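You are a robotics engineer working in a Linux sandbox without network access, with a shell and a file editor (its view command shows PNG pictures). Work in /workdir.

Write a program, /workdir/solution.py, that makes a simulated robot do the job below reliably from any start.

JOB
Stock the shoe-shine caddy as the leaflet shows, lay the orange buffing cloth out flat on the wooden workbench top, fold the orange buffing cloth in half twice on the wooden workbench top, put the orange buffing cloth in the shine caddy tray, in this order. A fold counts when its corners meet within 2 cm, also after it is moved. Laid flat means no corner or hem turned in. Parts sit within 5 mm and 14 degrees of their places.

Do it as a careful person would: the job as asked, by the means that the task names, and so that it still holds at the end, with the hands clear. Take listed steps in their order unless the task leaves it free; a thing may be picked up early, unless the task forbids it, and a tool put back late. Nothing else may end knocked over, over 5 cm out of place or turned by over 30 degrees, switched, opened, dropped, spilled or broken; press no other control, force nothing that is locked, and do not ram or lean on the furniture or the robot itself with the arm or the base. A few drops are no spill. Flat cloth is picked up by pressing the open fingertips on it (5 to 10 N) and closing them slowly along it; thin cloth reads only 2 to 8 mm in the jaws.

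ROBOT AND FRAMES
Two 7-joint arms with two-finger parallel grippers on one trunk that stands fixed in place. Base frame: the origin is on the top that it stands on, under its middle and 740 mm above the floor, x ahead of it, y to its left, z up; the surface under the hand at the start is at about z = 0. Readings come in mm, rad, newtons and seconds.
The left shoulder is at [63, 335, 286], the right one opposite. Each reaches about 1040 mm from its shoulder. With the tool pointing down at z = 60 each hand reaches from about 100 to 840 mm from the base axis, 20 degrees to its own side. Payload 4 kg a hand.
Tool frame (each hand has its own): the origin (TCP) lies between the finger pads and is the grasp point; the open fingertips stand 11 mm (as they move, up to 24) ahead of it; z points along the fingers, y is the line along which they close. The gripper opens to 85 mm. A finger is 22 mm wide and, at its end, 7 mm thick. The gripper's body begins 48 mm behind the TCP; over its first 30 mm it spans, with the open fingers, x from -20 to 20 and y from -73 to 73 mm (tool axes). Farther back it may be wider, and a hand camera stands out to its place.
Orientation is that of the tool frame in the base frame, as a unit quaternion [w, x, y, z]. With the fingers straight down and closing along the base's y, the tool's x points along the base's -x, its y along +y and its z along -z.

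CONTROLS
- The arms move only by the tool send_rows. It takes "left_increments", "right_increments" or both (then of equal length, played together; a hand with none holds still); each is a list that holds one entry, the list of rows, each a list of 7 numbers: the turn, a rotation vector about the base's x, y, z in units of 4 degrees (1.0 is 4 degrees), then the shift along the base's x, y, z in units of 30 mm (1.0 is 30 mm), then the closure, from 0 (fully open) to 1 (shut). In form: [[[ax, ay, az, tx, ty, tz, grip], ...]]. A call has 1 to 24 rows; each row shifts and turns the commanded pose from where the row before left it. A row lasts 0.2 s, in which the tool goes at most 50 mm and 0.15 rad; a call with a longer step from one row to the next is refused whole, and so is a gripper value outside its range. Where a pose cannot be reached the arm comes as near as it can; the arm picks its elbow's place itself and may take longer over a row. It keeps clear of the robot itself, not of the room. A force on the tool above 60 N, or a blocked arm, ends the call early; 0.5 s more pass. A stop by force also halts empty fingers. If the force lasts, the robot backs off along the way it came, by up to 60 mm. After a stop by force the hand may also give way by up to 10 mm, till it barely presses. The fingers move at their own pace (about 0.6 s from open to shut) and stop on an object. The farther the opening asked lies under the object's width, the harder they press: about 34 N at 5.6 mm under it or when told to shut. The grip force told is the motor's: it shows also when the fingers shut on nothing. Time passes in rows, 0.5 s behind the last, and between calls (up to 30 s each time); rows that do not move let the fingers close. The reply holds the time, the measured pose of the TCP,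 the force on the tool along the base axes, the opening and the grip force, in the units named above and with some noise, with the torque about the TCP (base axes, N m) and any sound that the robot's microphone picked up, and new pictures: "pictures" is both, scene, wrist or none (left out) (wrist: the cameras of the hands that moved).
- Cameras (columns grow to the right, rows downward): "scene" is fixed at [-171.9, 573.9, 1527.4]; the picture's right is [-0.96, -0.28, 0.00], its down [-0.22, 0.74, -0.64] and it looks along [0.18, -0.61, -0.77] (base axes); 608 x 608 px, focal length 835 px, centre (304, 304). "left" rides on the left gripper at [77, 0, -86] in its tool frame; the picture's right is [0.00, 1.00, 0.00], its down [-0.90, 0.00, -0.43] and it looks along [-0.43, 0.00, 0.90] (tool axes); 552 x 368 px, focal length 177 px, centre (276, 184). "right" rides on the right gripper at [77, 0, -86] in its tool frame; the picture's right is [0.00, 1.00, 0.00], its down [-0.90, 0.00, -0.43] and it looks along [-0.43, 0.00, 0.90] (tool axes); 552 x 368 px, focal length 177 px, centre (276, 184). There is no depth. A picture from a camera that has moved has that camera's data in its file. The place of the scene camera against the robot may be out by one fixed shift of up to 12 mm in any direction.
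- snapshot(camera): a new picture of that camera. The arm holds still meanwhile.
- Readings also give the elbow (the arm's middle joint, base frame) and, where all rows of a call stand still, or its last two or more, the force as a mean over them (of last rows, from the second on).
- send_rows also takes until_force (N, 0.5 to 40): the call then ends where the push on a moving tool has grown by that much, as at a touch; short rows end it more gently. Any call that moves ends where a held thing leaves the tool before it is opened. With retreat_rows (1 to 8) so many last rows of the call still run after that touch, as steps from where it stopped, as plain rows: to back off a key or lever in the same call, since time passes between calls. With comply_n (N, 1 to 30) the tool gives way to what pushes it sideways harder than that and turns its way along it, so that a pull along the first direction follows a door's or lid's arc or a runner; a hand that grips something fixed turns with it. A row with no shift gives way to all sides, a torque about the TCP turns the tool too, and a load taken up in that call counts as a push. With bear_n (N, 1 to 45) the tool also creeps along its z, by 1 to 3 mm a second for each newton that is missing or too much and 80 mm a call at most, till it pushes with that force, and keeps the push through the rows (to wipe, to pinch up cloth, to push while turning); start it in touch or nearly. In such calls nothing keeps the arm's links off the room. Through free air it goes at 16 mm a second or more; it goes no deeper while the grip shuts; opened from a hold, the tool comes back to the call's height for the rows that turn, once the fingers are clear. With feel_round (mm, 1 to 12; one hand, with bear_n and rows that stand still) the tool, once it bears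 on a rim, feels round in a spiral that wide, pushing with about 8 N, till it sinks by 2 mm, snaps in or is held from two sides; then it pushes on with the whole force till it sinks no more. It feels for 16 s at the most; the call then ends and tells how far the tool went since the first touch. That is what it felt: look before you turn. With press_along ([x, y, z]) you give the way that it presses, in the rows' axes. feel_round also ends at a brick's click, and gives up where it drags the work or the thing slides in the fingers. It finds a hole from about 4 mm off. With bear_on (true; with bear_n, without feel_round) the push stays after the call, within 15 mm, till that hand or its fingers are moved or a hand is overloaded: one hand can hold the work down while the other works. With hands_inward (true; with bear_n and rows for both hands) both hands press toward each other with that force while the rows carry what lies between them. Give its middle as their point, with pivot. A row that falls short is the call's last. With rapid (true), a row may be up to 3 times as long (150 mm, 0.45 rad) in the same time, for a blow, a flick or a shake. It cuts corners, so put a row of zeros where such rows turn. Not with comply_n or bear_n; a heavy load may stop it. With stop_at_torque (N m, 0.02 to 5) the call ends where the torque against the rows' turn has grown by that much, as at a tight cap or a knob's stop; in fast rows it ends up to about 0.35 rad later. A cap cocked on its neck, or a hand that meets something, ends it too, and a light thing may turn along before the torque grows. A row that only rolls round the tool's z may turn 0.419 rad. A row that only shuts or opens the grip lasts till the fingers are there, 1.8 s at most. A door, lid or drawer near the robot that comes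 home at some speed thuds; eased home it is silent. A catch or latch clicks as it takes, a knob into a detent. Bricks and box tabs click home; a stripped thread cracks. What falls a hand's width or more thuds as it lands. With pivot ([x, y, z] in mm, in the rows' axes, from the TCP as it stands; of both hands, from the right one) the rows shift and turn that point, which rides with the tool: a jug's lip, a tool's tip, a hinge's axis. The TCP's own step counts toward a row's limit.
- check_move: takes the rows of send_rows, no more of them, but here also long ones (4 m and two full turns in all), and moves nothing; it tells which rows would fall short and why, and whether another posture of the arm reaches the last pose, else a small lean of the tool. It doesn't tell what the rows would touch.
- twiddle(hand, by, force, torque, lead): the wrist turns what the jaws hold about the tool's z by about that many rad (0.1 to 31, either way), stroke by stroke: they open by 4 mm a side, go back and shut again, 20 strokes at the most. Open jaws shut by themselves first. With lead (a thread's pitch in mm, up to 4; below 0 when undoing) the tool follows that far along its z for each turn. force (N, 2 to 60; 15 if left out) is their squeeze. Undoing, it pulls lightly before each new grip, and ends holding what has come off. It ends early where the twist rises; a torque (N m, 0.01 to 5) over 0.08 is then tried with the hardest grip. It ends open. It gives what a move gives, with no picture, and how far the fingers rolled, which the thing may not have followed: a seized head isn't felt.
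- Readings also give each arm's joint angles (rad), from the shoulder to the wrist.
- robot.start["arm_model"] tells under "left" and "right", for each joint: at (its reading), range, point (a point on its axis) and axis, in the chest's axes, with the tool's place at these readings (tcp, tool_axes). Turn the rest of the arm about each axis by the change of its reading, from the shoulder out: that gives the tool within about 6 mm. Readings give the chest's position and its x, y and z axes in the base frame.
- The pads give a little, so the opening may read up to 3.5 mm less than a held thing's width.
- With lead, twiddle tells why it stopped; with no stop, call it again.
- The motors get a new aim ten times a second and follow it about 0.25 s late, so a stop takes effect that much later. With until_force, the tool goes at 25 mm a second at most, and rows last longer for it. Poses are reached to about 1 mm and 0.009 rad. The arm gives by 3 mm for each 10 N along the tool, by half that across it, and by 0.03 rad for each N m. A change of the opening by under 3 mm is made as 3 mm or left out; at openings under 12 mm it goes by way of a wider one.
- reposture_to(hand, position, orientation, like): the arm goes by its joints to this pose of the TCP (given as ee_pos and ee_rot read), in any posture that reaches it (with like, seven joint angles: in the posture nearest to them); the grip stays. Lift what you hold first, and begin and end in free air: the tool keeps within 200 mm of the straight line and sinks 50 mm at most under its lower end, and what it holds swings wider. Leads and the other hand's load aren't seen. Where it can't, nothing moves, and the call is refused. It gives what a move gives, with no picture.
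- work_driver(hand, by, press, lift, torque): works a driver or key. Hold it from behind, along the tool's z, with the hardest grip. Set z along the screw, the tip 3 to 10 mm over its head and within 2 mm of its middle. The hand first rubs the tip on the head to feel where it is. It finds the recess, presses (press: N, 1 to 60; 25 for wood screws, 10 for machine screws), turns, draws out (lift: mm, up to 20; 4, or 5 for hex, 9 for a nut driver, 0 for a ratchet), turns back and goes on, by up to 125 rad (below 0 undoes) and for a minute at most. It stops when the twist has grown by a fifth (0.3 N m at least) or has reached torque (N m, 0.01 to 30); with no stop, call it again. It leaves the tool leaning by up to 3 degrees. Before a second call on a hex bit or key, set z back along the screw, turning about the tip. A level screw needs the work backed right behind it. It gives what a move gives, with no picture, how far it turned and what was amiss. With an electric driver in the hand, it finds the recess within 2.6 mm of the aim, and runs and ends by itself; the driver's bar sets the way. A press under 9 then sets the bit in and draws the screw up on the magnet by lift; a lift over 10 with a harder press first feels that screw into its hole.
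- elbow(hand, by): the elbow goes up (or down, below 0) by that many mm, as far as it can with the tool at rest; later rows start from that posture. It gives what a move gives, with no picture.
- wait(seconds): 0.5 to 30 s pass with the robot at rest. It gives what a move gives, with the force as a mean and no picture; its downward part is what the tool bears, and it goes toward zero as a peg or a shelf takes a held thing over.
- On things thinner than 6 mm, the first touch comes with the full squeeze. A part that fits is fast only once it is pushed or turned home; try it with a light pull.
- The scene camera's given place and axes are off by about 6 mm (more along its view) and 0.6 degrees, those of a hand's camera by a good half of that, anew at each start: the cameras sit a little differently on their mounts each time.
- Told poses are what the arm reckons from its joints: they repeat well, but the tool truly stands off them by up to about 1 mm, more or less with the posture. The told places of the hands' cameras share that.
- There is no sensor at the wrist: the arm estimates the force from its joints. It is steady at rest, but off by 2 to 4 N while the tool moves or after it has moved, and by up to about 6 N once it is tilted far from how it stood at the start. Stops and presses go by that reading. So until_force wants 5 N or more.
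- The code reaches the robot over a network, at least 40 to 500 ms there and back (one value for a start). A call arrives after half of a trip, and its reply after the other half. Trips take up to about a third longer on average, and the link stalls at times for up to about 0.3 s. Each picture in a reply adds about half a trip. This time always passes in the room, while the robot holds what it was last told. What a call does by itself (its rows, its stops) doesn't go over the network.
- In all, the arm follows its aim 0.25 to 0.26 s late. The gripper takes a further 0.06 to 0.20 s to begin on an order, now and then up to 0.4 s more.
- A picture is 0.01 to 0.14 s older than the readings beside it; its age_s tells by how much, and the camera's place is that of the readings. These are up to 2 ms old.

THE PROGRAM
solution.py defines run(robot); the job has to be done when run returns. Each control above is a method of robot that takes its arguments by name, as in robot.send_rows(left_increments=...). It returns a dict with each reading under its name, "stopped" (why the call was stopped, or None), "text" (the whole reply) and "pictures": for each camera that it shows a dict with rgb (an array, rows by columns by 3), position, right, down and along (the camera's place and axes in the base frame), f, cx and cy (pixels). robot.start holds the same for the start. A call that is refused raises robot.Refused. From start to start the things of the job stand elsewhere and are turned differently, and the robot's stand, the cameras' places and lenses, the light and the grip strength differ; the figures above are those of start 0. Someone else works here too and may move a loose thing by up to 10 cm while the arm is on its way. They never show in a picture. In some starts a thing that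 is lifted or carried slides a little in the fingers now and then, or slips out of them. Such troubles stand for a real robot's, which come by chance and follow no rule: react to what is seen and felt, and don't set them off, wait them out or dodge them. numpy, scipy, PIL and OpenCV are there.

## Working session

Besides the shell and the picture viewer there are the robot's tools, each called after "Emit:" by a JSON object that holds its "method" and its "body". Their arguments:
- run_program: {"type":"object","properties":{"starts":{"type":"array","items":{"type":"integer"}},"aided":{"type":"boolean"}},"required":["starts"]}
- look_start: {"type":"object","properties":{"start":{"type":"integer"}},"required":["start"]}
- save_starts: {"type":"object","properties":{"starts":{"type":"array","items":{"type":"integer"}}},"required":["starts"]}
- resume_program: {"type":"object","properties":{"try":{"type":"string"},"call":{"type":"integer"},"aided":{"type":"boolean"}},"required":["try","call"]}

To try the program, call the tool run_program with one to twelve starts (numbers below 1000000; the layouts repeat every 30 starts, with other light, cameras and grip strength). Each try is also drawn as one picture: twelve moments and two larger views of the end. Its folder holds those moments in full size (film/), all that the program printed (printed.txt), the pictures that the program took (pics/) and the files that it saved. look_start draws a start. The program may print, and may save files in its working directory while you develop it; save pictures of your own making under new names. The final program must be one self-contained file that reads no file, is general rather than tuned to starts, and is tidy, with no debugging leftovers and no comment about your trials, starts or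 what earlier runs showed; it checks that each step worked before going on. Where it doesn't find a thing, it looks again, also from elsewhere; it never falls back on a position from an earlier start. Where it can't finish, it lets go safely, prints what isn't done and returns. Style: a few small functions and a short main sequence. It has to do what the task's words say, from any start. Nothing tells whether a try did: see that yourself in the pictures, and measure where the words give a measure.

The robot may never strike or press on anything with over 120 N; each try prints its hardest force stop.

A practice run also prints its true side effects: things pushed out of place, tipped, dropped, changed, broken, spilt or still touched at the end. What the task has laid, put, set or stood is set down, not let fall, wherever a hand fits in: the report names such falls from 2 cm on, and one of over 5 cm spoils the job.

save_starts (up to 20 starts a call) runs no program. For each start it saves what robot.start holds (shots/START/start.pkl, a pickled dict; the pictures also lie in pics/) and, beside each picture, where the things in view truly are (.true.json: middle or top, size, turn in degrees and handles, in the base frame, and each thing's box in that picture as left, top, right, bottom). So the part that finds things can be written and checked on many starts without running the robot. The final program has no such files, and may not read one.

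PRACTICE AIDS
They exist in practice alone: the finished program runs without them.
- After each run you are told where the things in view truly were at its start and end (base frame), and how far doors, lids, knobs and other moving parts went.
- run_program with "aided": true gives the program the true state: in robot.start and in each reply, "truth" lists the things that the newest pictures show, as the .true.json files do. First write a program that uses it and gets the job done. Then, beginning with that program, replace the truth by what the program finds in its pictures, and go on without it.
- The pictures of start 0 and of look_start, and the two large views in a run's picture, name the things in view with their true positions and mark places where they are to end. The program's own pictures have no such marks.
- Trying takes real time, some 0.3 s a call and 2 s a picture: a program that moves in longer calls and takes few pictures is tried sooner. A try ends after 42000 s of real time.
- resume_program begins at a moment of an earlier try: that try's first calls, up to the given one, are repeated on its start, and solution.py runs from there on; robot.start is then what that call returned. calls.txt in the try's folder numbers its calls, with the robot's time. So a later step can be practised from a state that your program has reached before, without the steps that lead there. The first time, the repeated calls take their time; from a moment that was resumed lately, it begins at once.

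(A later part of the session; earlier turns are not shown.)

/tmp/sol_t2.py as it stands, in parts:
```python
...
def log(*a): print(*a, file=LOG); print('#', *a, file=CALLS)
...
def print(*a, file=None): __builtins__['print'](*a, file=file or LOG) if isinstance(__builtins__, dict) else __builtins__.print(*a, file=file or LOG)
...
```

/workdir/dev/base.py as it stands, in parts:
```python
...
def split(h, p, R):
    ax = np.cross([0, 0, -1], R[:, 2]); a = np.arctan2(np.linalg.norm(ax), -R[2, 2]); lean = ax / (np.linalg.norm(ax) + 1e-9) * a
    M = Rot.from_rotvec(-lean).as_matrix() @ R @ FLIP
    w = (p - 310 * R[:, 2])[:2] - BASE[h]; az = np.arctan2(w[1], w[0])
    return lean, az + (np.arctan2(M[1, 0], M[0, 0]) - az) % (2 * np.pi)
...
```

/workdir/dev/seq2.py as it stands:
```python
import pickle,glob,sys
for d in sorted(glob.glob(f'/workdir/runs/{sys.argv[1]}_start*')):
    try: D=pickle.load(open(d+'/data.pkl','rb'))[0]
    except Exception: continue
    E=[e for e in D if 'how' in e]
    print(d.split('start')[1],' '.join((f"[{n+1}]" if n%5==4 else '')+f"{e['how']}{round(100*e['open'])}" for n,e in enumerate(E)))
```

Emit:
{"method": "run_program", "body": {"starts": [35,37,43,44,45,46,47,48,52,54,59,62], "aided": true}}

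```text
start 35: the program ran to its end; ended at 2810 s after 1142 calls; force stops 0; side effects: buffing cloth is still touched; picture: runs/058_start35/film.png
truly, at the start (base frame, mm): black polish tin middle [-2.0, -763.0, 24.0], turned -179.0 degrees; tan polish tin middle [172.0, -764.0, 24.0], turned -26.0 degrees; leather cream bottle middle [78.0, -786.0, 36.0], turned -23.0 degrees; polish dauber middle [293.0, -745.0, 55.0], turned -73.0 degrees; orange buffing cloth middle [203.0, -126.0, 20.0], its own corners [[145.0, -83.0, 1.0], [104.0, -150.0, 32.0], [241.0, -98.0, 15.0], [267.0, -46.0, 9.0]], 22% lying open; wooden workbench top top [340.0, -340.0, 0.0], turned -90.0 degrees; shine caddy tray top [181.0, -535.0, 18.0], turned -90.0 degrees; caddy leaflet middle [492.0, -365.0, 133.0], turned -79.0 degrees; blue work t-shirt middle [482.0, 143.0, 44.0], its own corners (two of the hem, then the upper outer ends) [[388.0, 135.0, 4.0], [492.0, 161.0, 2.0], [401.0, 14.0, 12.0], [413.0, 202.0, 1.0]], the middle of its top edge [592.0, 111.0, 4.0], 12% lying open; wooden shine caddy middle [145.0, -535.0, 28.0], turned -90.0 degrees; shining board middle [145.0, -590.0, 6.0], turned -90.0 degrees
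truly, at the end (base frame, mm): black polish tin middle [35.0, -461.0, 30.0], turned 161.0 degrees; tan polish tin middle [36.0, -524.0, 30.0], turned -59.0 degrees; leather cream bottle middle [35.0, -579.0, 54.0], turned -34.0 degrees; polish dauber middle [35.0, -622.0, 61.0], turned -113.0 degrees; orange buffing cloth middle [433.0, -104.0, 99.0], its own corners [[400.0, -224.0, 9.0], [457.0, -251.0, 92.0], [466.0, -18.0, 233.0], [433.0, 54.0, 38.0]], 24% lying open; wooden workbench top top [340.0, -340.0, 0.0], turned -90.0 degrees; shine caddy tray top [181.0, -535.0, 18.0], turned -90.0 degrees; blue work t-shirt middle [482.0, 142.0, 44.0], its own corners (two of the hem, then the upper outer ends) [[388.0, 135.0, 4.0], [492.0, 161.0, 2.0], [403.0, 7.0, 8.0], [413.0, 202.0, 1.0]], the middle of its top edge [592.0, 111.0, 4.0], 12% lying open; caddy leaflet middle [494.0, -703.0, 133.0], turned -89.0 degrees; wooden shine caddy middle [145.0, -535.0, 28.0], turned -90.0 degrees

start 37: the program ran to its end; ended at 2803 s after 1007 calls; force stops 0; side effects: buffing cloth is still touched; picture: runs/058_start37/film.png
truly, at the start (base frame, mm): black polish tin middle [52.0, -732.0, 24.0], turned -83.0 degrees; tan polish tin middle [125.0, -794.0, 12.0], turned -97.0 degrees; leather cream bottle middle [158.0, -720.0, 48.0], turned -101.0 degrees; polish dauber middle [285.0, -720.0, 55.0], turned 178.0 degrees; orange buffing cloth middle [229.0, -167.0, 20.0], its own corners [[191.0, -127.0, 1.0], [135.0, -191.0, 21.0], [256.0, -125.0, 5.0], [277.0, -70.0, 1.0]], 18% lying open; wooden workbench top top [340.0, -340.0, 0.0], turned -90.0 degrees; shine caddy tray top [181.0, -535.0, 18.0], turned -90.0 degrees; shining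 board middle [145.0, -590.0, 6.0], turned -90.0 degrees; wooden shine caddy middle [145.0, -535.0, 28.0], turned -90.0 degrees; blue work t-shirt middle [482.0, 143.0, 44.0], its own corners (two of the hem, then the upper outer ends) [[388.0, 135.0, 4.0], [492.0, 161.0, 2.0], [401.0, 14.0, 12.0], [413.0, 202.0, 1.0]], the middle of its top edge [592.0, 111.0, 4.0], 12% lying open
truly, at the end (base frame, mm): black polish tin middle [34.0, -460.0, 30.0], turned -113.0 degrees; tan polish tin middle [34.0, -525.0, 30.0], turned -127.0 degrees; leather cream bottle middle [35.0, -580.0, 54.0], turned -112.0 degrees; polish dauber middle [35.0, -621.0, 61.0], turned 139.0 degrees; orange buffing cloth middle [691.0, -280.0, 136.0], its own corners [[687.0, -214.0, 1.0], [703.0, -312.0, 47.0], [661.0, -338.0, 293.0], [682.0, -314.0, 73.0]], 11% lying open; wooden workbench top top [340.0, -340.0, 0.0], turned -90.0 degrees; blue work t-shirt middle [482.0, 142.0, 44.0], its own corners (two of the hem, then the upper outer ends) [[388.0, 135.0, 4.0], [492.0, 161.0, 2.0], [403.0, 11.0, 12.0], [413.0, 202.0, 1.0]], the middle of its top edge [592.0, 111.0, 4.0], 12% lying open

start 43: the program ran to its end; ended at 2163 s after 909 calls; force stops 0; side effects: none; picture: runs/058_start43/film.png
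truly, at the start (base frame, mm): black polish tin middle [-7.0, -694.0, 24.0], turned 161.0 degrees; tan polish tin middle [200.0, -712.0, 24.0], turned -90.0 degrees; leather cream bottle middle [135.0, -785.0, 36.0], turned -176.0 degrees; polish dauber middle [261.0, -750.0, 55.0], turned -116.0 degrees; orange buffing cloth middle [148.0, -151.0, 22.0], its own corners [[98.0, -114.0, 1.0], [46.0, -181.0, 14.0], [187.0, -109.0, 22.0], [185.0, -49.0, 1.0]], 21% lying open; wooden workbench top top [340.0, -340.0, 0.0], turned -90.0 degrees; shine caddy tray top [181.0, -535.0, 18.0], turned -90.0 degrees; shining board middle [145.0, -590.0, 6.0], turned -90.0 degrees; wooden shine caddy middle [145.0, -535.0, 28.0], turned -90.0 degrees; blue work t-shirt middle [482.0, 143.0, 44.0], its own corners (two of the hem, then the upper outer ends) [[388.0, 135.0, 4.0], [492.0, 161.0, 2.0], [401.0, 14.0, 12.0], [413.0, 202.0, 1.0]], the middle of its top edge [592.0, 111.0, 4.0], 12% lying open; caddy leaflet middle [461.0, -346.0, 133.0], turned -93.0 degrees
truly, at the end (base frame, mm): black polish tin middle [36.0, -461.0, 30.0], turned 139.0 degrees; tan polish tin middle [35.0, -525.0, 30.0], turned -167.0 degrees; leather cream bottle middle [36.0, -578.0, 54.0], turned 172.0 degrees; polish dauber middle [35.0, -621.0, 61.0], turned -157.0 degrees; orange buffing cloth middle [190.0, -532.0, 22.0], its own corners [[258.0, -458.0, 24.0], [259.0, -466.0, 31.0], [261.0, -456.0, 22.0], [264.0, -461.0, 23.0]], 26% lying open; wooden workbench top top [340.0, -340.0, 0.0], turned -90.0 degrees; shine caddy tray top [181.0, -535.0, 18.0], turned -90.0 degrees; caddy leaflet middle [478.0, -351.0, 133.0], turned -88.0 degrees; blue work t-shirt middle [482.0,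 142.0, 44.0], its own corners (two of the hem, then the upper outer ends) [[388.0, 135.0, 4.0], [492.0, 161.0, 2.0], [406.0, 7.0, 11.0], [413.0, 202.0, 1.0]], the middle of its top edge [592.0, 111.0, 4.0], 12% lying open

start 44: the program ran to its end; ended at 2801 s after 1111 calls; force stops 0; side effects: none; picture: runs/058_start44/film.png
truly, at the start (base frame, mm): black polish tin middle [37.0, -775.0, 21.0], turned 145.0 degrees; tan polish tin middle [148.0, -704.0, 24.0], turned -91.0 degrees; leather cream bottle middle [178.0, -834.0, 18.0], turned -179.0 degrees; polish dauber middle [269.0, -810.0, 13.0], turned 177.0 degrees; orange buffing cloth middle [194.0, -175.0, 22.0], its own corners [[150.0, -145.0, 1.0], [88.0, -205.0, 17.0], [286.0, -167.0, 1.0], [268.0, -118.0, 1.0]], 23% lying open; wooden workbench top top [340.0, -340.0, 0.0], turned -90.0 degrees; shine caddy tray top [181.0, -535.0, 18.0], turned -90.0 degrees; shining board middle [145.0, -590.0, 6.0], turned -90.0 degrees; wooden shine caddy middle [145.0, -535.0, 28.0], turned -90.0 degrees; blue work t-shirt middle [482.0, 143.0, 44.0], its own corners (two of the hem, then the upper outer ends) [[388.0, 135.0, 4.0], [492.0, 162.0, 2.0], [401.0, 14.0, 12.0], [413.0, 202.0, 1.0]], the middle of its top edge [592.0, 111.0, 4.0], 12% lying open; caddy leaflet middle [494.0, -370.0, 133.0], turned -85.0 degrees
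truly, at the end (base frame, mm): black polish tin middle [35.0, -461.0, 30.0], turned -106.0 degrees; tan polish tin middle [34.0, -524.0, 30.0], turned -59.0 degrees; leather cream bottle middle [35.0, -578.0, 54.0], turned 53.0 degrees; polish dauber middle [36.0, -621.0, 61.0], turned -71.0 degrees; orange buffing cloth middle [426.0, -194.0, 2.0], its own corners [[575.0, -42.0, 1.0], [581.0, -331.0, 17.0], [274.0, -347.0, 1.0], [275.0, -67.0, 28.0]], 97% lying open; wooden workbench top top [340.0, -340.0, 0.0], turned -90.0 degrees; shine caddy tray top [181.0, -535.0, 18.0], turned -90.0 degrees; blue work t-shirt middle [482.0, 143.0, 44.0], its own corners (two of the hem, then the upper outer ends) [[388.0, 135.0, 4.0], [492.0, 162.0, 2.0], [399.0, 17.0, 14.0], [413.0, 202.0, 1.0]], the middle of its top edge [592.0, 111.0, 4.0], 12% lying open; wooden shine caddy middle [145.0, -535.0, 28.0], turned -90.0 degrees

start 45: the program ran to its end; ended at 2801 s after 1131 calls; force stops 0; side effects: none; picture: runs/058_start45/film.png
truly, at the start (base frame, mm): black polish tin middle [68.0, -743.0, 24.0], turned 48.0 degrees; tan polish tin middle [200.0, -712.0, 24.0], turned -90.0 degrees; leather cream bottle middle [169.0, -784.0, 36.0], turned 27.0 degrees; polish dauber middle [270.0, -712.0, 55.0], turned -90.0 degrees; orange buffing cloth middle [143.0, -162.0, 21.0], its own corners [[107.0, -132.0, 1.0], [48.0, -178.0, 21.0], [184.0, -113.0, 8.0], [175.0, -56.0, 1.0]], 19% lying open; wooden workbench top top [340.0, -340.0, 0.0], turned -90.0 degrees; shine caddy tray top [181.0, -535.0, 18.0], turned -90.0 degrees; caddy leaflet middle [444.0, -335.0, 133.0], turned -86.0 degrees; blue work t-shirt middle [482.0,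 143.0, 44.0], its own corners (two of the hem, then the upper outer ends) [[388.0, 135.0, 4.0], [492.0, 161.0, 2.0], [401.0, 14.0, 12.0], [413.0, 202.0, 1.0]], the middle of its top edge [592.0, 111.0, 4.0], 12% lying open; wooden shine caddy middle [145.0, -535.0, 28.0], turned -90.0 degrees; shining board middle [145.0, -590.0, 6.0], turned -90.0 degrees
truly, at the end (base frame, mm): black polish tin middle [35.0, -461.0, 30.0], turned -42.0 degrees; tan polish tin middle [35.0, -525.0, 30.0], turned -119.0 degrees; leather cream bottle middle [36.0, -578.0, 54.0], turned 7.0 degrees; polish dauber middle [35.0, -621.0, 61.0], turned -130.0 degrees; orange buffing cloth middle [185.0, -543.0, 23.0], its own corners [[258.0, -616.0, 19.0], [257.0, -608.0, 30.0], [256.0, -616.0, 29.0], [257.0, -617.0, 20.0]], 27% lying open; wooden workbench top top [340.0, -340.0, 0.0], turned -90.0 degrees; shine caddy tray top [181.0, -535.0, 18.0], turned -90.0 degrees; caddy leaflet middle [463.0, -370.0, 133.0], turned -78.0 degrees; blue work t-shirt middle [482.0, 143.0, 44.0], its own corners (two of the hem, then the upper outer ends) [[388.0, 135.0, 4.0], [492.0, 161.0, 2.0], [401.0, 14.0, 12.0], [413.0, 202.0, 1.0]], the middle of its top edge [592.0, 111.0, 4.0], 12% lying open

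start 46: the program ran to its end; ended at 2077 s after 823 calls; force stops 0; side effects: none; picture: runs/058_start46/film.png
truly, at the start (base frame, mm): black polish tin middle [5.0, -728.0, 24.0], turned 28.0 degrees; tan polish tin middle [222.0, -789.0, 18.0], turned -169.0 degrees; leather cream bottle middle [140.0, -740.0, 48.0], turned 37.0 degrees; polish dauber middle [343.0, -697.0, 13.0], turned 70.0 degrees; orange buffing cloth middle [180.0, -225.0, 17.0], its own corners [[135.0, -202.0, 1.0], [79.0, -242.0, 12.0], [243.0, -198.0, 2.0], [244.0, -142.0, 11.0]], 25% lying open; wooden workbench top top [340.0, -340.0, 0.0], turned -90.0 degrees; shine caddy tray top [181.0, -535.0, 18.0], turned -90.0 degrees; blue work t-shirt middle [482.0, 143.0, 44.0], its own corners (two of the hem, then the upper outer ends) [[388.0, 135.0, 4.0], [492.0, 161.0, 2.0], [401.0, 14.0, 12.0], [413.0, 202.0, 1.0]], the middle of its top edge [592.0, 111.0, 4.0], 12% lying open; shining board middle [145.0, -590.0, 6.0], turned -90.0 degrees; wooden shine caddy middle [145.0, -535.0, 28.0], turned -90.0 degrees; caddy leaflet middle [458.0, -356.0, 133.0], turned -102.0 degrees
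truly, at the end (base frame, mm): black polish tin middle [33.0, -462.0, 30.0], turned 9.0 degrees; tan polish tin middle [35.0, -525.0, 30.0], turned -48.0 degrees; leather cream bottle middle [36.0, -579.0, 54.0], turned 27.0 degrees; polish dauber middle [36.0, -622.0, 61.0], turned 115.0 degrees; orange buffing cloth middle [184.0, -544.0, 24.0], its own corners [[262.0, -612.0, 25.0], [261.0, -611.0, 27.0], [253.0, -610.0, 28.0], [248.0, -603.0, 19.0]], 25% lying open; wooden workbench top top [340.0, -340.0, 0.0], turned -90.0 degrees; shine caddy tray top [181.0, -535.0, 18.0], turned -90.0 degrees; caddy leaflet middle [463.0, -362.0, 133.0], turned -93.0 degrees; blue work t-shirt middle [482.0, 143.0, 44.0], its own corners (two of the hem, then the upper outer ends) [[388.0, 135.0, 4.0], [492.0, 161.0, 2.0], [401.0, 14.0, 12.0], [413.0, 202.0, 1.0]], the middle of its top edge [592.0, 111.0, 4.0], 12% lying open

start 47: the program ran to its end; ended at 2806 s after 1024 calls; force stops 0; side effects: none; picture: runs/058_start47/film.png
truly, at the start (base frame, mm): black polish tin middle [16.0, -763.0, 24.0], turned 69.0 degrees; tan polish tin middle [176.0, -726.0, 24.0], turned -78.0 degrees; leather cream bottle middle [206.0, -790.0, 36.0], turned 85.0 degrees; polish dauber middle [276.0, -687.0, 55.0], turned -23.0 degrees; orange buffing cloth middle [196.0, -159.0, 20.0], its own corners [[146.0, -133.0, 1.0], [102.0, -197.0, 27.0], [236.0, -111.0, 12.0], [240.0, -68.0, 1.0]], 22% lying open; wooden workbench top top [340.0, -340.0, 0.0], turned -90.0 degrees; shine caddy tray top [181.0, -535.0, 18.0], turned -90.0 degrees; caddy leaflet middle [465.0, -317.0, 133.0], turned -99.0 degrees; wooden shine caddy middle [145.0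, -535.0, 28.0], turned -90.0 degrees; blue work t-shirt middle [482.0, 143.0, 44.0], its own corners (two of the hem, then the upper outer ends) [[388.0, 135.0, 4.0], [492.0, 161.0, 2.0], [401.0, 14.0, 12.0], [413.0, 202.0, 1.0]], the middle of its top edge [592.0, 111.0, 4.0], 12% lying open; shining board middle [145.0, -590.0, 6.0], turned -90.0 degrees
truly, at the end (base frame, mm): black polish tin middle [35.0, -460.0, 30.0], turned 39.0 degrees; tan polish tin middle [34.0, -524.0, 30.0], turned -117.0 degrees; leather cream bottle middle [35.0, -579.0, 54.0], turned 66.0 degrees; polish dauber middle [36.0, -622.0, 61.0], turned -63.0 degrees; orange buffing cloth middle [406.0, -236.0, 2.0], its own corners [[267.0, -82.0, 1.0], [548.0, -91.0, 17.0], [551.0, -393.0, 1.0], [255.0, -393.0, 1.0]], 98% lying open; wooden workbench top top [340.0, -340.0, 0.0], turned -90.0 degrees; shine caddy tray top [181.0, -535.0, 18.0], turned -90.0 degrees; blue work t-shirt middle [482.0, 142.0, 44.0], its own corners (two of the hem, then the upper outer ends) [[388.0, 135.0, 4.0], [492.0, 161.0, 2.0], [401.0, 13.0, 11.0], [413.0, 202.0, 1.0]], the middle of its top edge [592.0, 111.0, 4.0], 12% lying open

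start 48: the program ran to its end; ended at 2803 s after 1148 calls; force stops 0; side effects: none; picture: runs/058_start48/film.png
truly, at the start (base frame, mm): black polish tin middle [-20.0, -729.0, 21.0], turned -40.0 degrees; tan polish tin middle [163.0, -695.0, 24.0], turned -104.0 degrees; leather cream bottle middle [128.0, -834.0, 18.0], turned 0.0 degrees; polish dauber middle [270.0, -712.0, 55.0], turned -90.0 degrees; orange buffing cloth middle [185.0, -99.0, 23.0], its own corners [[138.0, -50.0, 1.0], [86.0, -121.0, 24.0], [198.0, -61.0, 40.0], [239.0, 8.0, 10.0]], 20% lying open; wooden workbench top top [340.0, -340.0, 0.0], turned -90.0 degrees; shine caddy tray top [181.0, -535.0, 18.0], turned -90.0 degrees; shining board middle [145.0, -590.0, 6.0], turned -90.0 degrees; wooden shine caddy middle [145.0, -535.0, 28.0], turned -90.0 degrees; blue work t-shirt middle [482.0, 143.0, 44.0], its own corners (two of the hem, then the upper outer ends) [[388.0, 135.0, 4.0], [492.0, 161.0, 2.0], [401.0, 14.0, 12.0], [413.0, 202.0, 1.0]], the middle of its top edge [592.0, 111.0, 4.0], 12% lying open; caddy leaflet middle [471.0, -348.0, 133.0], turned -101.0 degrees
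truly, at the end (base frame, mm): black polish tin middle [34.0, -461.0, 30.0], turned -167.0 degrees; tan polish tin middle [35.0, -525.0, 30.0], turned -134.0 degrees; leather cream bottle middle [35.0, -579.0, 54.0], turned 166.0 degrees; polish dauber middle [34.0, -623.0, 61.0], turned -128.0 degrees; orange buffing cloth middle [406.0, -214.0, 5.0], its own corners [[299.0, -87.0, 26.0], [301.0, -340.0, 15.0], [539.0, -368.0, 6.0], [532.0, -81.0, 19.0]], 77% lying open; wooden workbench top top [340.0, -340.0, 0.0], turned -90.0 degrees; shine caddy tray top [181.0, -535.0, 18.0], turned -90.0 degrees; blue work t-shirt middle [482.0, 142.0, 44.0], its own corners (two of the hem, then the upper outer ends) [[388.0, 135.0, 4.0], [492.0, 161.0, 2.0], [402.0, 11.0, 12.0], [413.0, 202.0, 1.0]], the middle of its top edge [592.0, 111.0, 4.0], 12% lying open; wooden shine caddy middle [145.0, -535.0, 28.0], turned -90.0 degrees

start 52: the program ran to its end; ended at 2802 s after 1147 calls; force stops 0; side effects: none; picture: runs/058_start52/film.png
truly, at the start (base frame, mm): black polish tin middle [448.0, -779.0, 24.0], turned -119.0 degrees; tan polish tin middle [599.0, -757.0, 12.0], turned -88.0 degrees; leather cream bottle middle [584.0, -638.0, 48.0], turned 113.0 degrees; polish dauber middle [651.0, -593.0, 55.0], turned 32.0 degrees; orange buffing cloth middle [240.0, -199.0, 20.0], its own corners [[186.0, -208.0, 1.0], [181.0, -283.0, 24.0], [269.0, -125.0, 1.0], [225.0, -86.0, 18.0]], 22% lying open; wooden workbench top top [410.0, -283.0, 0.0], turned -45.0 degrees; shine caddy tray top [436.0, -533.0, 18.0], turned -45.0 degrees; wooden shine caddy middle [410.0, -559.0, 28.0], turned -45.0 degrees; shining board middle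 [449.0, -598.0, 6.0], turned -45.0 degrees; caddy leaflet middle [437.0, -163.0, 133.0], turned -50.0 degrees
truly, at the end (base frame, mm): black polish tin middle [281.0, -584.0, 30.0], turned -119.0 degrees; tan polish tin middle [326.0, -629.0, 30.0], turned -97.0 degrees; leather cream bottle middle [363.0, -667.0, 54.0], turned 93.0 degrees; polish dauber middle [394.0, -698.0, 61.0], turned 12.0 degrees; orange buffing cloth middle [373.0, -7.0, 3.0], its own corners [[171.0, -35.0, 18.0], [390.0, -191.0, 1.0], [583.0, 35.0, 1.0], [351.0, 154.0, 1.0]], 92% lying open; wooden workbench top top [410.0, -283.0, 0.0], turned -45.0 degrees; shine caddy tray top [436.0, -533.0, 18.0], turned -45.0 degrees; wooden shine caddy middle [411.0, -559.0, 28.0], turned -45.0 degrees; blue work t-shirt middle [169.0, 159.0, 44.0], its own corners (two of the hem, then the upper outer ends) [[108.0, 87.0, 4.0], [163.0, 180.0, 2.0], [209.0, 15.0, 10.0], [78.0, 152.0, 1.0]], the middle of its top edge [270.0, 214.0, 4.0], 12% lying open; shining board middle [449.0, -598.0, 6.0], turned -45.0 degrees

start 54: the program ran to its end; ended at 2087 s after 863 calls; force stops 0; side effects: none; picture: runs/058_start54/film.png
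truly, at the start (base frame, mm): black polish tin middle [498.0, -811.0, 21.0], turned -48.0 degrees; tan polish tin middle [581.0, -751.0, 12.0], turned 31.0 degrees; leather cream bottle middle [569.0, -623.0, 48.0], turned -92.0 degrees; polish dauber middle [644.0, -628.0, 55.0], turned -120.0 degrees; orange buffing cloth middle [237.0, -191.0, 21.0], its own corners [[175.0, -187.0, 1.0], [172.0, -270.0, 18.0], [278.0, -135.0, 1.0], [237.0, -92.0, 2.0]], 22% lying open; wooden workbench top top [410.0, -283.0, 0.0], turned -45.0 degrees; shine caddy tray top [436.0, -533.0, 18.0], turned -45.0 degrees; caddy leaflet middle [472.0, -170.0, 133.0], turned -47.0 degrees; wooden shine caddy middle [410.0, -558.0, 28.0], turned -45.0 degrees; shining board middle [449.0, -597.0, 6.0], turned -45.0 degrees
truly, at the end (base frame, mm): black polish tin middle [281.0, -584.0, 30.0], turned -5.0 degrees; tan polish tin middle [325.0, -629.0, 30.0], turned -9.0 degrees; leather cream bottle middle [364.0, -667.0, 54.0], turned -111.0 degrees; polish dauber middle [393.0, -698.0, 61.0], turned -140.0 degrees; orange buffing cloth middle [435.0, -525.0, 23.0], its own corners [[428.0, -426.0, 28.0], [428.0, -430.0, 34.0], [435.0, -420.0, 21.0], [433.0, -420.0, 23.0]], 26% lying open; wooden workbench top top [410.0, -283.0, 0.0], turned -45.0 degrees; shine caddy tray top [436.0, -533.0, 18.0], turned -45.0 degrees; caddy leaflet middle [479.0, -171.0, 133.0], turned -47.0 degrees; blue work t-shirt middle [169.0, 159.0, 44.0], its own corners (two of the hem, then the upper outer ends) [[108.0, 87.0, 4.0], [163.0, 180.0, 2.0], [206.0, 10.0, 13.0], [78.0, 152.0, 1.0]], the middle of its top edge [270.0, 214.0, 4.0], 12% lying open

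start 59: the program ran to its end; ended at 2803 s after 1011 calls; force stops 0; side effects: none; picture: runs/058_start59/film.png
truly, at the start (base frame, mm): black polish tin middle [456.0, -797.0, 24.0], turned -75.0 degrees; tan polish tin middle [582.0, -745.0, 18.0], turned -108.0 degrees; leather cream bottle middle [613.0, -660.0, 48.0], turned -159.0 degrees; polish dauber middle [610.0, -571.0, 55.0], turned 130.0 degrees; orange buffing cloth middle [213.0, -196.0, 21.0], its own corners [[155.0, -193.0, 1.0], [152.0, -270.0, 18.0], [233.0, -142.0, 2.0], [204.0, -107.0, 1.0]], 22% lying open; wooden workbench top top [410.0, -283.0, 0.0], turned -45.0 degrees; shine caddy tray top [436.0, -533.0, 18.0], turned -45.0 degrees; wooden shine caddy middle [410.0, -558.0, 28.0], turned -45.0 degrees; shining board middle [449.0, -597.0, 6.0], turned -45.0 degrees; caddy leaflet middle [520.0, -208.0, 133.0], turned -60.0 degrees
truly, at the end (base frame, mm): black polish tin middle [280.0, -584.0, 30.0], turned -106.0 degrees; tan polish tin middle [324.0, -629.0, 30.0], turned -75.0 degrees; leather cream bottle middle [363.0, -667.0, 54.0], turned 179.0 degrees; polish dauber middle [395.0, -698.0, 61.0], turned 111.0 degrees; orange buffing cloth middle [330.0, -176.0, 9.0], its own corners [[391.0, -221.0, 2.0], [378.0, -229.0, 1.0], [305.0, -7.0, 1.0], [264.0, -55.0, 15.0]], 43% lying open; wooden workbench top top [410.0, -283.0, 0.0], turned -45.0 degrees; shine caddy tray top [436.0, -533.0, 18.0], turned -45.0 degrees; blue work t-shirt middle [169.0, 159.0, 44.0], its own corners (two of the hem, then the upper outer ends) [[108.0, 87.0, 4.0], [163.0, 180.0, 2.0], [203.0, 11.0, 12.0], [78.0, 152.0, 1.0]], the middle of its top edge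 [270.0, 214.0, 4.0], 12% lying open

start 62: the program ran to its end; ended at 2806 s after 1093 calls; force stops 0; side effects: buffing cloth is still touched; picture: runs/058_start62/film.png
truly, at the start (base frame, mm): black polish tin middle [435.0, -764.0, 24.0], turned -63.0 degrees; tan polish tin middle [516.0, -690.0, 24.0], turned -40.0 degrees; leather cream bottle middle [631.0, -751.0, 18.0], turned -137.0 degrees; polish dauber middle [668.0, -535.0, 13.0], turned -27.0 degrees; orange buffing cloth middle [213.0, -203.0, 18.0], its own corners [[165.0, -217.0, 1.0], [173.0, -308.0, 13.0], [218.0, -155.0, 10.0], [153.0, -101.0, 1.0]], 25% lying open; wooden workbench top top [410.0, -283.0, 0.0], turned -45.0 degrees; shine caddy tray top [436.0, -533.0, 18.0], turned -45.0 degrees; wooden shine caddy middle [410.0, -558.0, 28.0], turned -45.0 degrees; caddy leaflet middle [514.0, -210.0, 133.0], turned -30.0 degrees; shining board middle [449.0, -597.0, 6.0], turned -45.0 degrees
truly, at the end (base frame, mm): black polish tin middle [280.0, -584.0, 30.0], turned -53.0 degrees; tan polish tin middle [326.0, -629.0, 30.0], turned -60.0 degrees; leather cream bottle middle [364.0, -667.0, 54.0], turned -88.0 degrees; polish dauber middle [394.0, -699.0, 61.0], turned -11.0 degrees; orange buffing cloth middle [344.0, -89.0, 55.0], its own corners [[321.0, -51.0, 167.0], [319.0, -48.0, 155.0], [406.0, -113.0, 7.0], [510.0, -113.0, 22.0]], 24% lying open; wooden workbench top top [410.0, -283.0, 0.0], turned -45.0 degrees; shine caddy tray top [436.0, -533.0, 18.0], turned -45.0 degrees; blue work t-shirt middle [169.0, 159.0, 44.0], its own corners (two of the hem, then the upper outer ends) [[108.0, 87.0, 4.0], [163.0, 180.0, 2.0],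 [203.0, 11.0, 12.0], [78.0, 152.0, 1.0]], the middle of its top edge [270.0, 214.0, 4.0], 12% lying open; heeling board middle [308.0, 4.0, -224.0], turned -45.0 degrees; caddy leaflet middle [781.0, -425.0, 133.0], turned -43.0 degrees
```

```bash
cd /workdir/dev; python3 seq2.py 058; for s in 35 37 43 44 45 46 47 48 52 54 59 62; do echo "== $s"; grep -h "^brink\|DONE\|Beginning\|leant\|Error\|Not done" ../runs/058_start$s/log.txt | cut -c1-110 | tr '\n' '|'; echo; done
```

```text
35 d35 s52 sx50 s91 [5]w96 w97 s93 w96 w95 [10]s94 w94 F94 w99 f151 [15]slid50 slid51 f226 slid26 slid27 [20]f328 d27 d34 s45 s81 [25]w86 s83 w85 s77 F36 [30]s51 s62 s87 w89 w93 [35]s89 w92 w92 s82 w87
37 d29 d46 s79 s89 [5]w91 w92 s92 w96 w96 [10]F78 w81 w82 sx67 d33 [15]s54 s90 w93 sx92 w94 [20]t96 t97 s95 t97 t95 [25]f151 slid50 slid49 f227 slid28 [30]slid27 f337 d43 s62
43 d32 s61 s91 w93 [5]w93 s91 w95 w97 s84 [10]w85 w84 F57 s80 w82 [15]sx47 s73 s91 w93 t96 [20]t98 t97 f151 slid49 slid50 [25]f227 slid27 slid27 f326
44 d36 s67 s86 w89 [5]w87 s78 w83 w83 s95 [10]w95 t97 f151 slid51 slid49 [15]f227 slid27 slid27 f326 d22 [20]d35 s38 s66 s76 s65 [25]s63 s68 w75 w75 sx70 [30]w79 w76 sx72 w78 F79 [35]s93 w94 w97
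45 d27 d38 s62 s76 [5]s93 w95 t96 t98 f151 [10]slid50 slid49 f226 slid27 slid27 [15]f326 d32 s52 sx53 sx50 [20]s47 s54 s85 w89 w88 [25]s88 w92 w92 s94 w98 [30]f151 slid51 slid50 f226 slid27 [35]slid26 f327
46 d39 s47 s69 s87 [5]w89 s85 w87 w87 s77 [10]F82 w84 s82 s90 w97 [15]w97 t98 t99 f151 slid51 [20]slid50 f226 slid27 slid27 f325
47 d34 s56 s92 w93 [5]t96 t96 t97 f151 slid51 [10]slid50 f226 slid27 slid27 f326 [15]d44 s87 w91 w92 sx87 [20]w89 w90 s92 w93 w93 [25]F80 w80 w80 sx76 w78 [30]w78 s86 w88 s95 w95 [35]t97 t100 t99 f149 s94
48 d48 s77 w76 s95 [5]w98 w97 s92 w96 t99 [10]t98 f152 slid52 slid49 f226 [15]slid27 slid27 f327 d44 d33 [20]s55 s90 w93 w94 s90 [25]w95 w95 s83 w80 F82 [30]w89 w89 s80 w83 w83 [35]s77
52 d32 s43 s86 w93 [5]sx88 w88 w89 s89 w93 [10]t97 t99 f150 slid50 f226 [15]slid26 slid27 slid27 f326 d27 [20]d25 D33 s55 sx52 s53 [25]s84 w86 w86 s35 sx34 [30]s25 d37 s73 w77 s90 [35]Fx83 sx83 w93 w93 sx89
54 d36 s50 sx51 s49 [5]s49 s50 s50 s49 s52 [10]s48 s44 s63 s90 w93 [15]w93 t95 t96 t97 s97 [20]w98 t97 f150 slid49 slid48 [25]f226 slid27 slid27 slid27 f326
59 d36 s67 s90 s90 [5]s83 F66 s86 w86 sx82 [10]w85 s84 w98 f150 slid47 [15]slid47 f224 d27 d37 s37 [20]s36 s37 s39 s38 s39 [25]s41 s39 s42 s41 s38 [30]s42 s38
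62 d43 sx45 s62 s75 [5]w78 sx73 s77 w81 w82 [10]s94 w95 w95 t97 t98 [15]t99 f150 slid50 f226 slid26 [20]slid26 slid26 f326 d41 s48 [25]s54 s56 s56 s87 w90 [30]w92 s88 w92 w95 t96 [35]f150 sx48
== 35
brink [-370.0, -205.5, 0.0] [1.0]|Beginning again, since the cloth does not lie neatly in the tray.|
== 37
brink [-370.0, -205.7, 0.0] [1.0]|Beginning again, since the cloth does not lie neatly in the tray.|
== 43
brink [-370.0, -204.6, 0.0] [1.0]|DONE 2029.2|
== 44
brink [-370.0, -205.8, 0.0] [1.0]|DONE 1462.2|brink [-370.0, -205.7, 0.0] [1.0]|
== 45
brink [-370.0, -204.3, 0.0] [1.0]|DONE 1440.0|brink [-370.0, -204.4, 0.0] [1.0]|DONE again 2698.0|
== 46
brink [-370.0, -204.6, 0.0] [1.0]|DONE 1945.6|
== 47
brink [-370.0, -205.3, 0.0] [1.0]|DONE 1358.8|brink [-370.0, -205.1, 0.0] [1.0]|Beginning again, since the corners of the first fold do not meet.|
== 48
brink [-370.0, -206.0, 0.0] [1.0]|DONE 1601.2|brink [-370.0, -206.0, 0.0] [1.0]|
== 52
brink [-242.0, -205.0, 0.0] [1.0]|DONE 1422.5|brink [-242.0, -204.9, 0.0] [1.0]|
== 54
brink [-242.0, -204.9, 0.0] [1.0]|DONE 2025.8|
== 59
brink [-242.0, -204.1, 0.0] [1.0]|Beginning again, since the corners of the second fold do not meet.|
== 62
brink [-242.0, -204.6, 0.0] [1.0]|DONE 1790.8|brink [-242.0, -204.6, 0.0] [1.0]|  ! 2688.6 the left upper arm leant on something, up to 18 N|  ! 2693.7 the left upper arm leant on something, up to 21 N|Beginning again, since the corners of the first fold do not meet.|
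```

```bash
cd /workdir/dev; cat > fs.py <<'E'
import re,glob,sys
for d in sorted(glob.glob(f'/workdir/runs/{sys.argv[1]}_start*')):
    print('==',d.split('start')[1])
    for l in open(d+'/log.txt'):
        l=l.rstrip().replace(', ',',')
        m=re.match(r'(\d+) (f\d) (t\d+) share \S+ sides (\S+) blunt (\S+) rag (\d+) \| open \S+ top (\d+) (\S+) spread (\S+)',l)
        if m: print('  ',m[1],m[2],m[3],m[4],m[5],m[6],'top',m[7],'SP',m[9], m[8] if m[2]=='f2' else '')
        m=re.match(r'  at grip (\S+) (\S+) (\d+) (\S+)',l)
        if m: print('      grip gap',m[4],*(('sp',m[3],m[2] if int(m[3])>14 else '') if int(m[3])<150 else ()))
E
python3 fs.py 058
```

```text
== 35
   14 f1 t1324 [146,312,144,316] [3,2,4,10] 12 top 20 SP [10,70] 
      grip gap 2.9
   17 f2 t1421 [150,154,146,159] [4,4,1,5] 3 top 27 SP 73 [[-297,67,8],[-296,73,3],[-293,72,1],[-248,19,1]]
      grip gap 3.6 sp 73 [[32,3,10],[37,-1,10],[32,-1,8],[-35,7,1]]
   20 f3 t1571 [235,152,138,135] [19,15,9,15] 13 top 65 SP 199 
== 37
   25 f1 t2350 [298,156,289,155] [9,4,2,1] 6 top 14 SP [5,15] 
      grip gap 2.9
   28 f2 t2456 [157,154,152,156] [4,6,2,3] 4 top 23 SP 73 [[-273,70,14],[-296,66,8],[-299,67,10],[-247,17,3]]
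      grip gap 2.4 sp 75 [[13,-31,8],[25,-3,6],[28,-1,8],[-47,-1,3]]
   31 f3 t2620 [256,102,231,145] [3,15,9,1] 29 top 58 SP 286 
== 43
   22 f1 t1783 [141,318,145,313] [2,5,7,2] 5 top 18 SP [10,11] 
      grip gap 2.4
   25 f2 t1883 [146,155,145,161] [2,4,6,6] 4 top 17 SP 15 [[-294,64,4],[-287,65,15],[-295,61,3],[-291,66,2]]
      grip gap 4.0 sp 9 
   28 f3 t2029 [142,153,143,150] [2,3,6,2] 4 top 33 SP 14 
== 44
   12 f1 t1212 [292,158,293,153] [3,5,4,2] 3 top 13 SP [4,9] 
      grip gap 2.4
   15 f2 t1306 [160,141,155,147] [3,4,2,4] 3 top 19 SP 10 [[-270,82,4],[-275,79,3],[-273,76,1],[-273,80,10]]
      grip gap 4.0 sp 9 
   18 f3 t1462 [142,156,141,151] [3,5,3,3] 3 top 36 SP 12 
== 45
   9 f1 t1190 [294,156,292,155] [5,7,2,1] 5 top 15 SP [4,14] 
      grip gap 2.4
   12 f2 t1291 [157,146,158,149] [3,4,3,6] 4 top 23 SP 24 [[-269,68,1],[-272,65,19],[-272,70,19],[-256,66,2]]
      grip gap 4.3 sp 8 
   15 f3 t1440 [142,156,142,148] [1,6,4,3] 4 top 36 SP 7 
   30 f1 t2436 [294,155,293,157] [6,6,3,2] 4 top 23 SP [4,29] 
      grip gap 2.8
   33 f2 t2536 [159,145,155,147] [4,4,3,3] 3 top 26 SP 18 [[-272,66,1],[-275,57,13],[-272,72,15],[-272,70,1]]
      grip gap 4.3 sp 8 
   36 f3 t2698 [156,142,148,141] [4,3,4,2] 3 top 38 SP 14 
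== 46
   18 f1 t1668 [293,156,294,155] [3,6,4,1] 4 top 17 SP [4,12] 
      grip gap 2.3
   21 f2 t1775 [159,146,154,147] [3,5,4,3] 3 top 19 SP 14 [[-267,74,3],[-268,75,5],[-256,70,7],[-268,73,1]]
      grip gap 5.7 sp 20 [[33,-3,8],[35,-3,10],[30,-9,10],[16,-3,4]]
   24 f3 t1946 [154,143,151,131] [4,3,5,7] 5 top 38 SP 18 
== 47
   8 f1 t1078 [316,147,314,143] [5,6,1,1] 4 top 15 SP [7,10] 
      grip gap 2.4
   11 f2 t1196 [149,157,145,160] [3,3,4,5] 3 top 15 SP 13 [[-293,65,11],[-291,70,6],[-289,68,4],[-283,66,2]]
      grip gap 4.4 sp 9 
   14 f3 t1359 [154,141,154,146] [4,4,4,5] 3 top 34 SP 12 
   38 f1 t2669 [314,142,311,127] [5,4,3,0] 15 top 24 SP [9,20] 
== 48
   11 f1 t1351 [298,158,295,154] [7,3,3,3] 5 top 13 SP [6,13] 
      grip gap 2.4
   14 f2 t1445 [161,146,154,146] [6,4,3,4] 4 top 17 SP 10 [[-272,73,9],[-267,69,9],[-270,67,10],[-270,71,1]]
      grip gap 4.0 sp 7 
   17 f3 t1601 [154,143,161,142] [3,3,3,9] 6 top 35 SP 15 
== 52
   12 f1 t1187 [155,296,158,293] [1,5,6,2] 4 top 14 SP [6,9] 
      grip gap 2.5
   14 f2 t1255 [160,144,153,145] [5,5,3,3] 3 top 19 SP 13 [[-269,83,6],[-268,86,1],[-269,82,1],[-263,77,8]]
      grip gap 4.7 sp 5 
   18 f3 t1422 [156,140,154,141] [3,3,3,3] 2 top 36 SP 6 
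== 54
   22 f1 t1760 [148,313,143,311] [2,8,4,3] 6 top 13 SP [4,9] 
      grip gap 8.4
   25 f2 t1850 [150,158,144,161] [3,4,5,3] 3 top 19 SP 16 [[-283,68,3],[-286,69,1],[-296,62,11],[-294,69,9]]
      grip gap 4.0 sp 11 
   29 f3 t2026 [145,151,146,151] [3,3,3,5] 3 top 36 SP 18 
== 59
   13 f1 t1461 [140,317,148,314] [2,5,3,3] 4 top 17 SP [13,26] 
      grip gap 8.4
   16 f2 t1571 [158,117,149,163] [7,3,6,10] 27 top 64 SP 79 [[-270,75,1],[-270,76,2],[-297,32,62],[-242,46,11]]
== 62
   16 f1 t1539 [145,313,147,315] [1,6,7,2] 5 top 14 SP [5,19] 
      grip gap 2.3
   18 f2 t1614 [150,157,144,160] [3,4,3,3] 2 top 19 SP 24 [[-294,77,17],[-301,75,6],[-289,79,5],[-282,62,3]]
      grip gap 4.3 sp 23 [[31,3,10],[32,10,9],[27,1,7],[10,8,4]]
   22 f3 t1791 [145,151,142,154] [4,3,4,3] 2 top 35 SP 24 
   35 f1 t2702 [142,318,149,310] [1,8,6,2] 6 top 15 SP [12,14] 
```

```bash
cd /workdir/dev; cat tp.py pics.py; python3 tp.py /tmp/a.png 6 1 058:35:11:19 058:37:23:30 058:62:14:20; for s in 35 37 62; do grep -A14 -B3 " f1 " ../runs/058_start$s/log.txt | head -16 | sed 's/, /,/g' | cut -c1-200; echo; done
```

```text
"""tp.py out cols scale RUN:start:first:last ..."""
import sys, glob, numpy as np, cv2
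out, cols, sc = sys.argv[1], int(sys.argv[2]), float(sys.argv[3]); ims = []
for a in sys.argv[4:]:
    run, s, k0, k1 = a.split(':')
    for f in sorted(glob.glob(f'/workdir/runs/{run}_start{s}/top_*.png'))[int(k0) - 1:int(k1)]:
        im = cv2.imread(f); cv2.putText(im, s, (4, 20), 0, .7, (0, 255, 255), 2); ims.append(cv2.resize(im, None, fx=sc, fy=sc, interpolation=cv2.INTER_AREA))
ims += [0 * ims[0]] * (-len(ims) % cols)
cv2.imwrite(out, np.vstack([np.hstack(ims[i:i + cols]) for i in range(0, len(ims), cols)]), [1, 90])
"""pics.py out cols scale RUN:start:tag:t0:t1 ..."""
import sys, pickle, numpy as np, cv2
out, cols, sc = sys.argv[1], int(sys.argv[2]), float(sys.argv[3]); ims = []; C = {}
for a in sys.argv[4:]:
    run, s, tag, t0, t1 = a.split(':')
    if (run, s) not in C: C[run, s] = pickle.load(open(f'/workdir/runs/{run}_start{s}/data.pkl', 'rb'))[0]
    for d in C[run, s]:
        if (not tag or d['tag'] in tag.split(',')) and float(t0) <= d['t'] <= float(t1):
            for v in d['views']:
                im = cv2.resize(v[0]['rgb'][:, :, ::-1], None, fx=sc, fy=sc, interpolation=cv2.INTER_AREA if sc < 1 else cv2.INTER_CUBIC).copy()
                cv2.putText(im, f"{s} {d['tag']} {d.get('stage','')} {d['t']:.0f}", (4, 16), 0, .55, (255, 255, 255), 2); ims.append(im)
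while len(ims) % cols: ims.append(ims[0] * 0)
cv2.imwrite(out, np.vstack([np.hstack(ims[i:i + cols]) for i in range(0, len(ims), cols)]))
13 w t1256 share 0.97 sides [290,309,288,313] blunt [4,1,1,5] rag 4 | open 0.99 top 26 [292,314,287,312] [2,6,3,26]
  carry t1297 rl lane [-395,261] -150 m 181 0.4 gaps [2.5,2.5]
  ! 1302.0 right hand short: row 1
14 f1 t1324 share 0.49 sides [146,312,144,316] blunt [3,2,4,10] rag 12 | open 0.51 top 20 [[-124,161,4],[-133,159,10],[-133,-155,1],[-78,-111,1]] spread [10,70]
  ! 1339.4 stopped in row 3 (right hand): the held thing left the tool; the commanded pose is now the measured one
15 slid t1345 share 0.49 sides [147,308,143,316] blunt [4,1,3,10] rag 12 | open 0.5 top 20 [[-201,70,6],[-204,79,12],[-513,74,1],[-471,20,1]] spread [11,68]
16 slid t1375 share 0.47 sides [149,303,140,305] blunt [7,5,4,11] rag 9 | open 0.51 top 20 [[22,68,-10],[24,77,4],[-289,73,1],[-246,19,1]] spread [17,70]
  at before [63,14,5] [[22,68,-10],[24,77,4],[-289,73,1],[-246,19,1]] 313 85.1
  at grip [6,11,3] [[26,69,-2],[24,77,9],[-289,73,1],[-246,19,1]] 315 2.9
  at f2 [-275,10,16] [[-295,65,26],[-297,70,9],[-293,72,1],[-248,19,1]] 72 2.5
17 f2 t1421 share 0.25 sides [150,154,146,159] blunt [4,4,1,5] rag 3 | open 0.26 top 27 [[-297,67,8],[-296,73,3],[-293,72,1],[-248,19,1]] spread 73
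caddy 1437 [[0.1,0.0,0.0],[0.1,0.0,0.0]] 0.66 [0.4,0.6]
18 slid t1478 share 0.25 sides [145,161,151,155] blunt [2,5,5,3] rag 3 | open 0.26 top 26 [[-110,5,8],[-105,0,2],[-108,-1,1],[-177,7,1]] spread 72
19 slid t1515 share 0.25 sides [142,163,153,151] blunt [3,5,5,6] rag 4 | open 0.27 top 25 [[31,3,2],[34,-1,-8],[29,-2,-13],[-36,7,1]] spread 71
  at before [63,-3,4] [[31,3,2],[34,-1,-8],[29,-2,-13],[-36,7,1]] 71 85.1
  at grip [6,-1,5] [[32,3,10],[37,-1,10],[32,-1,8],[-35,7,1]] 73 3.6

23 t t2234 share 0.95 sides [305,287,310,289] blunt [3,6,2,8] rag 7 | open 0.97 top 11 [282,310,289,309] [6,1,1,11]
24 t t2277 share 0.95 sides [313,282,306,286] blunt [5,6,2,6] rag 5 | open 0.95 top 11 [280,313,289,304] [7,1,1,11]
  carry t2323 lr lane [-395,274] 150 m 179 0.4 gaps [2.4,2.4]
25 f1 t2350 share 0.49 sides [298,156,289,155] blunt [9,4,2,1] rag 6 | open 0.51 top 14 [[-139,148,1],[-139,-146,8],[-142,-149,11],[-140,140,13]] spread [5,15]
  ! 2365.9 stopped in row 3 (right hand): the held thing left the tool; the commanded pose is now the measured one
26 slid t2372 share 0.49 sides [293,154,293,156] blunt [8,2,3,2] rag 5 | open 0.5 top 15 [[-199,69,1],[-490,77,8],[-492,80,11],[-207,70,14]] spread [5,15]
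27 slid t2411 share 0.47 sides [286,152,276,158] blunt [9,2,2,7] rag 7 | open 0.49 top 15 [[20,71,-13],[-266,72,8],[-269,74,11],[19,71,7]] spread [5,20]
  at before [63,12,4] [[20,71,-13],[-266,72,8],[-269,74,11],[19,71,7]] 290 84.8
  at grip [6,9,4] [[25,70,-6],[-266,72,8],[-269,74,11],[18,72,11]] 295 2.9
  at f2 [-252,10,14] [[-269,70,22],[-296,66,9],[-299,67,11],[-243,13,2]] 79 2.4
28 f2 t2456 share 0.26 sides [157,154,152,156] blunt [4,6,2,3] rag 4 | open 0.27 top 23 [[-273,70,14],[-296,66,8],[-299,67,10],[-247,17,3]] spread 73
caddy 2476 [[-0.5,-0.4,0.0],[-0.1,-0.4,0.0]] 0.71 [-0.1,0.5]
  ! 2508.5 stopped in row 3 (left hand): the held thing left the tool; the commanded pose is now the measured one
29 slid t2522 share 0.26 sides [156,153,157,157] blunt [3,3,4,5] rag 3 | open 0.28 top 22 [[-121,-13,10],[-111,15,7],[-108,16,9],[-181,5,3]] spread 74
  ! 2548.8 stopped in row 3 (left hand): the held thing left the tool; the commanded pose is now the measured one
30 slid t2563 share 0.26 sides [156,153,155,155] blunt [5,6,2,6] rag 5 | open 0.27 top 22 [[12,-32,8],[24,-4,7],[27,-3,9],[-48,-1,3]] spread 75

14 t t1433 share 0.97 sides [285,307,292,315] blunt [2,4,6,13] rag 9 | open 0.98 top 9 [287,311,279,303] [8,3,1,1]
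15 t t1466 share 0.97 sides [291,310,289,311] blunt [1,5,6,11] rag 8 | open 0.99 top 10 [292,313,276,301] [8,3,1,1]
  carry t1512 rl lane [-405,297] -180 m 207 0.4 gaps [2.3,2.3]
16 f1 t1539 share 0.49 sides [145,313,147,315] blunt [1,6,7,2] rag 5 | open 0.5 top 14 [[-133,154,1],[-131,156,5],[-130,-155,14],[-112,-151,9]] spread [5,19]
  ! 1561.1 stopped in row 3 (right hand): the held thing left the tool; the commanded pose is now the measured one
17 slid t1569 share 0.48 sides [147,306,146,307] blunt [8,9,5,3] rag 7 | open 0.5 top 14 [[19,78,-9],[24,76,-2],[-284,79,14],[-281,61,9]] spread [9,19]
  at before [64,18,4] [[19,78,-9],[24,76,-2],[-284,79,14],[-281,61,9]] 309 85.0
  at grip [6,20,4] [[23,76,-4],[26,75,5],[-284,79,14],[-281,61,9]] 311 2.3
  at f2 [-277,18,15] [[-289,75,27],[-298,72,14],[-286,79,10],[-282,62,7]] 25 2.3
18 f2 t1614 share 0.25 sides [150,157,144,160] blunt [3,4,3,3] rag 2 | open 0.26 top 19 [[-294,77,17],[-301,75,6],[-289,79,5],[-282,62,3]] spread 24
caddy 1632 [[-0.3,-0.0,0.0],[-0.4,-0.1,0.0]] 0.65 [0.0,-0.1]
19 slid t1677 share 0.25 sides [155,145,159,149] blunt [4,3,4,4] rag 3 | open 0.26 top 17 [[-184,95,16],[-189,100,4],[-182,92,4],[-195,79,3]] spread 23
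20 slid t1706 share 0.25 sides [154,144,159,148] blunt [4,3,2,4] rag 2 | open 0.26 top 16 [[-118,6,15],[-115,14,4],[-120,4,4],[-137,11,3]] spread 23
21 slid t1733 share 0.25 sides [142,160,149,153] blunt [3,3,4,6] rag 3 | open 0.26 top 16 [[29,3,13],[31,10,2],[26,1,2],[9,8,2]] spread 23
  at before [63,7,4] [[29,3,13],[31,10,2],[26,1,2],[9,8,2]] 23 84.6
  at grip [6,5,4] [[31,3,10],[32,10,9],[27,1,7],[10,8,4]] 23 4.3
```

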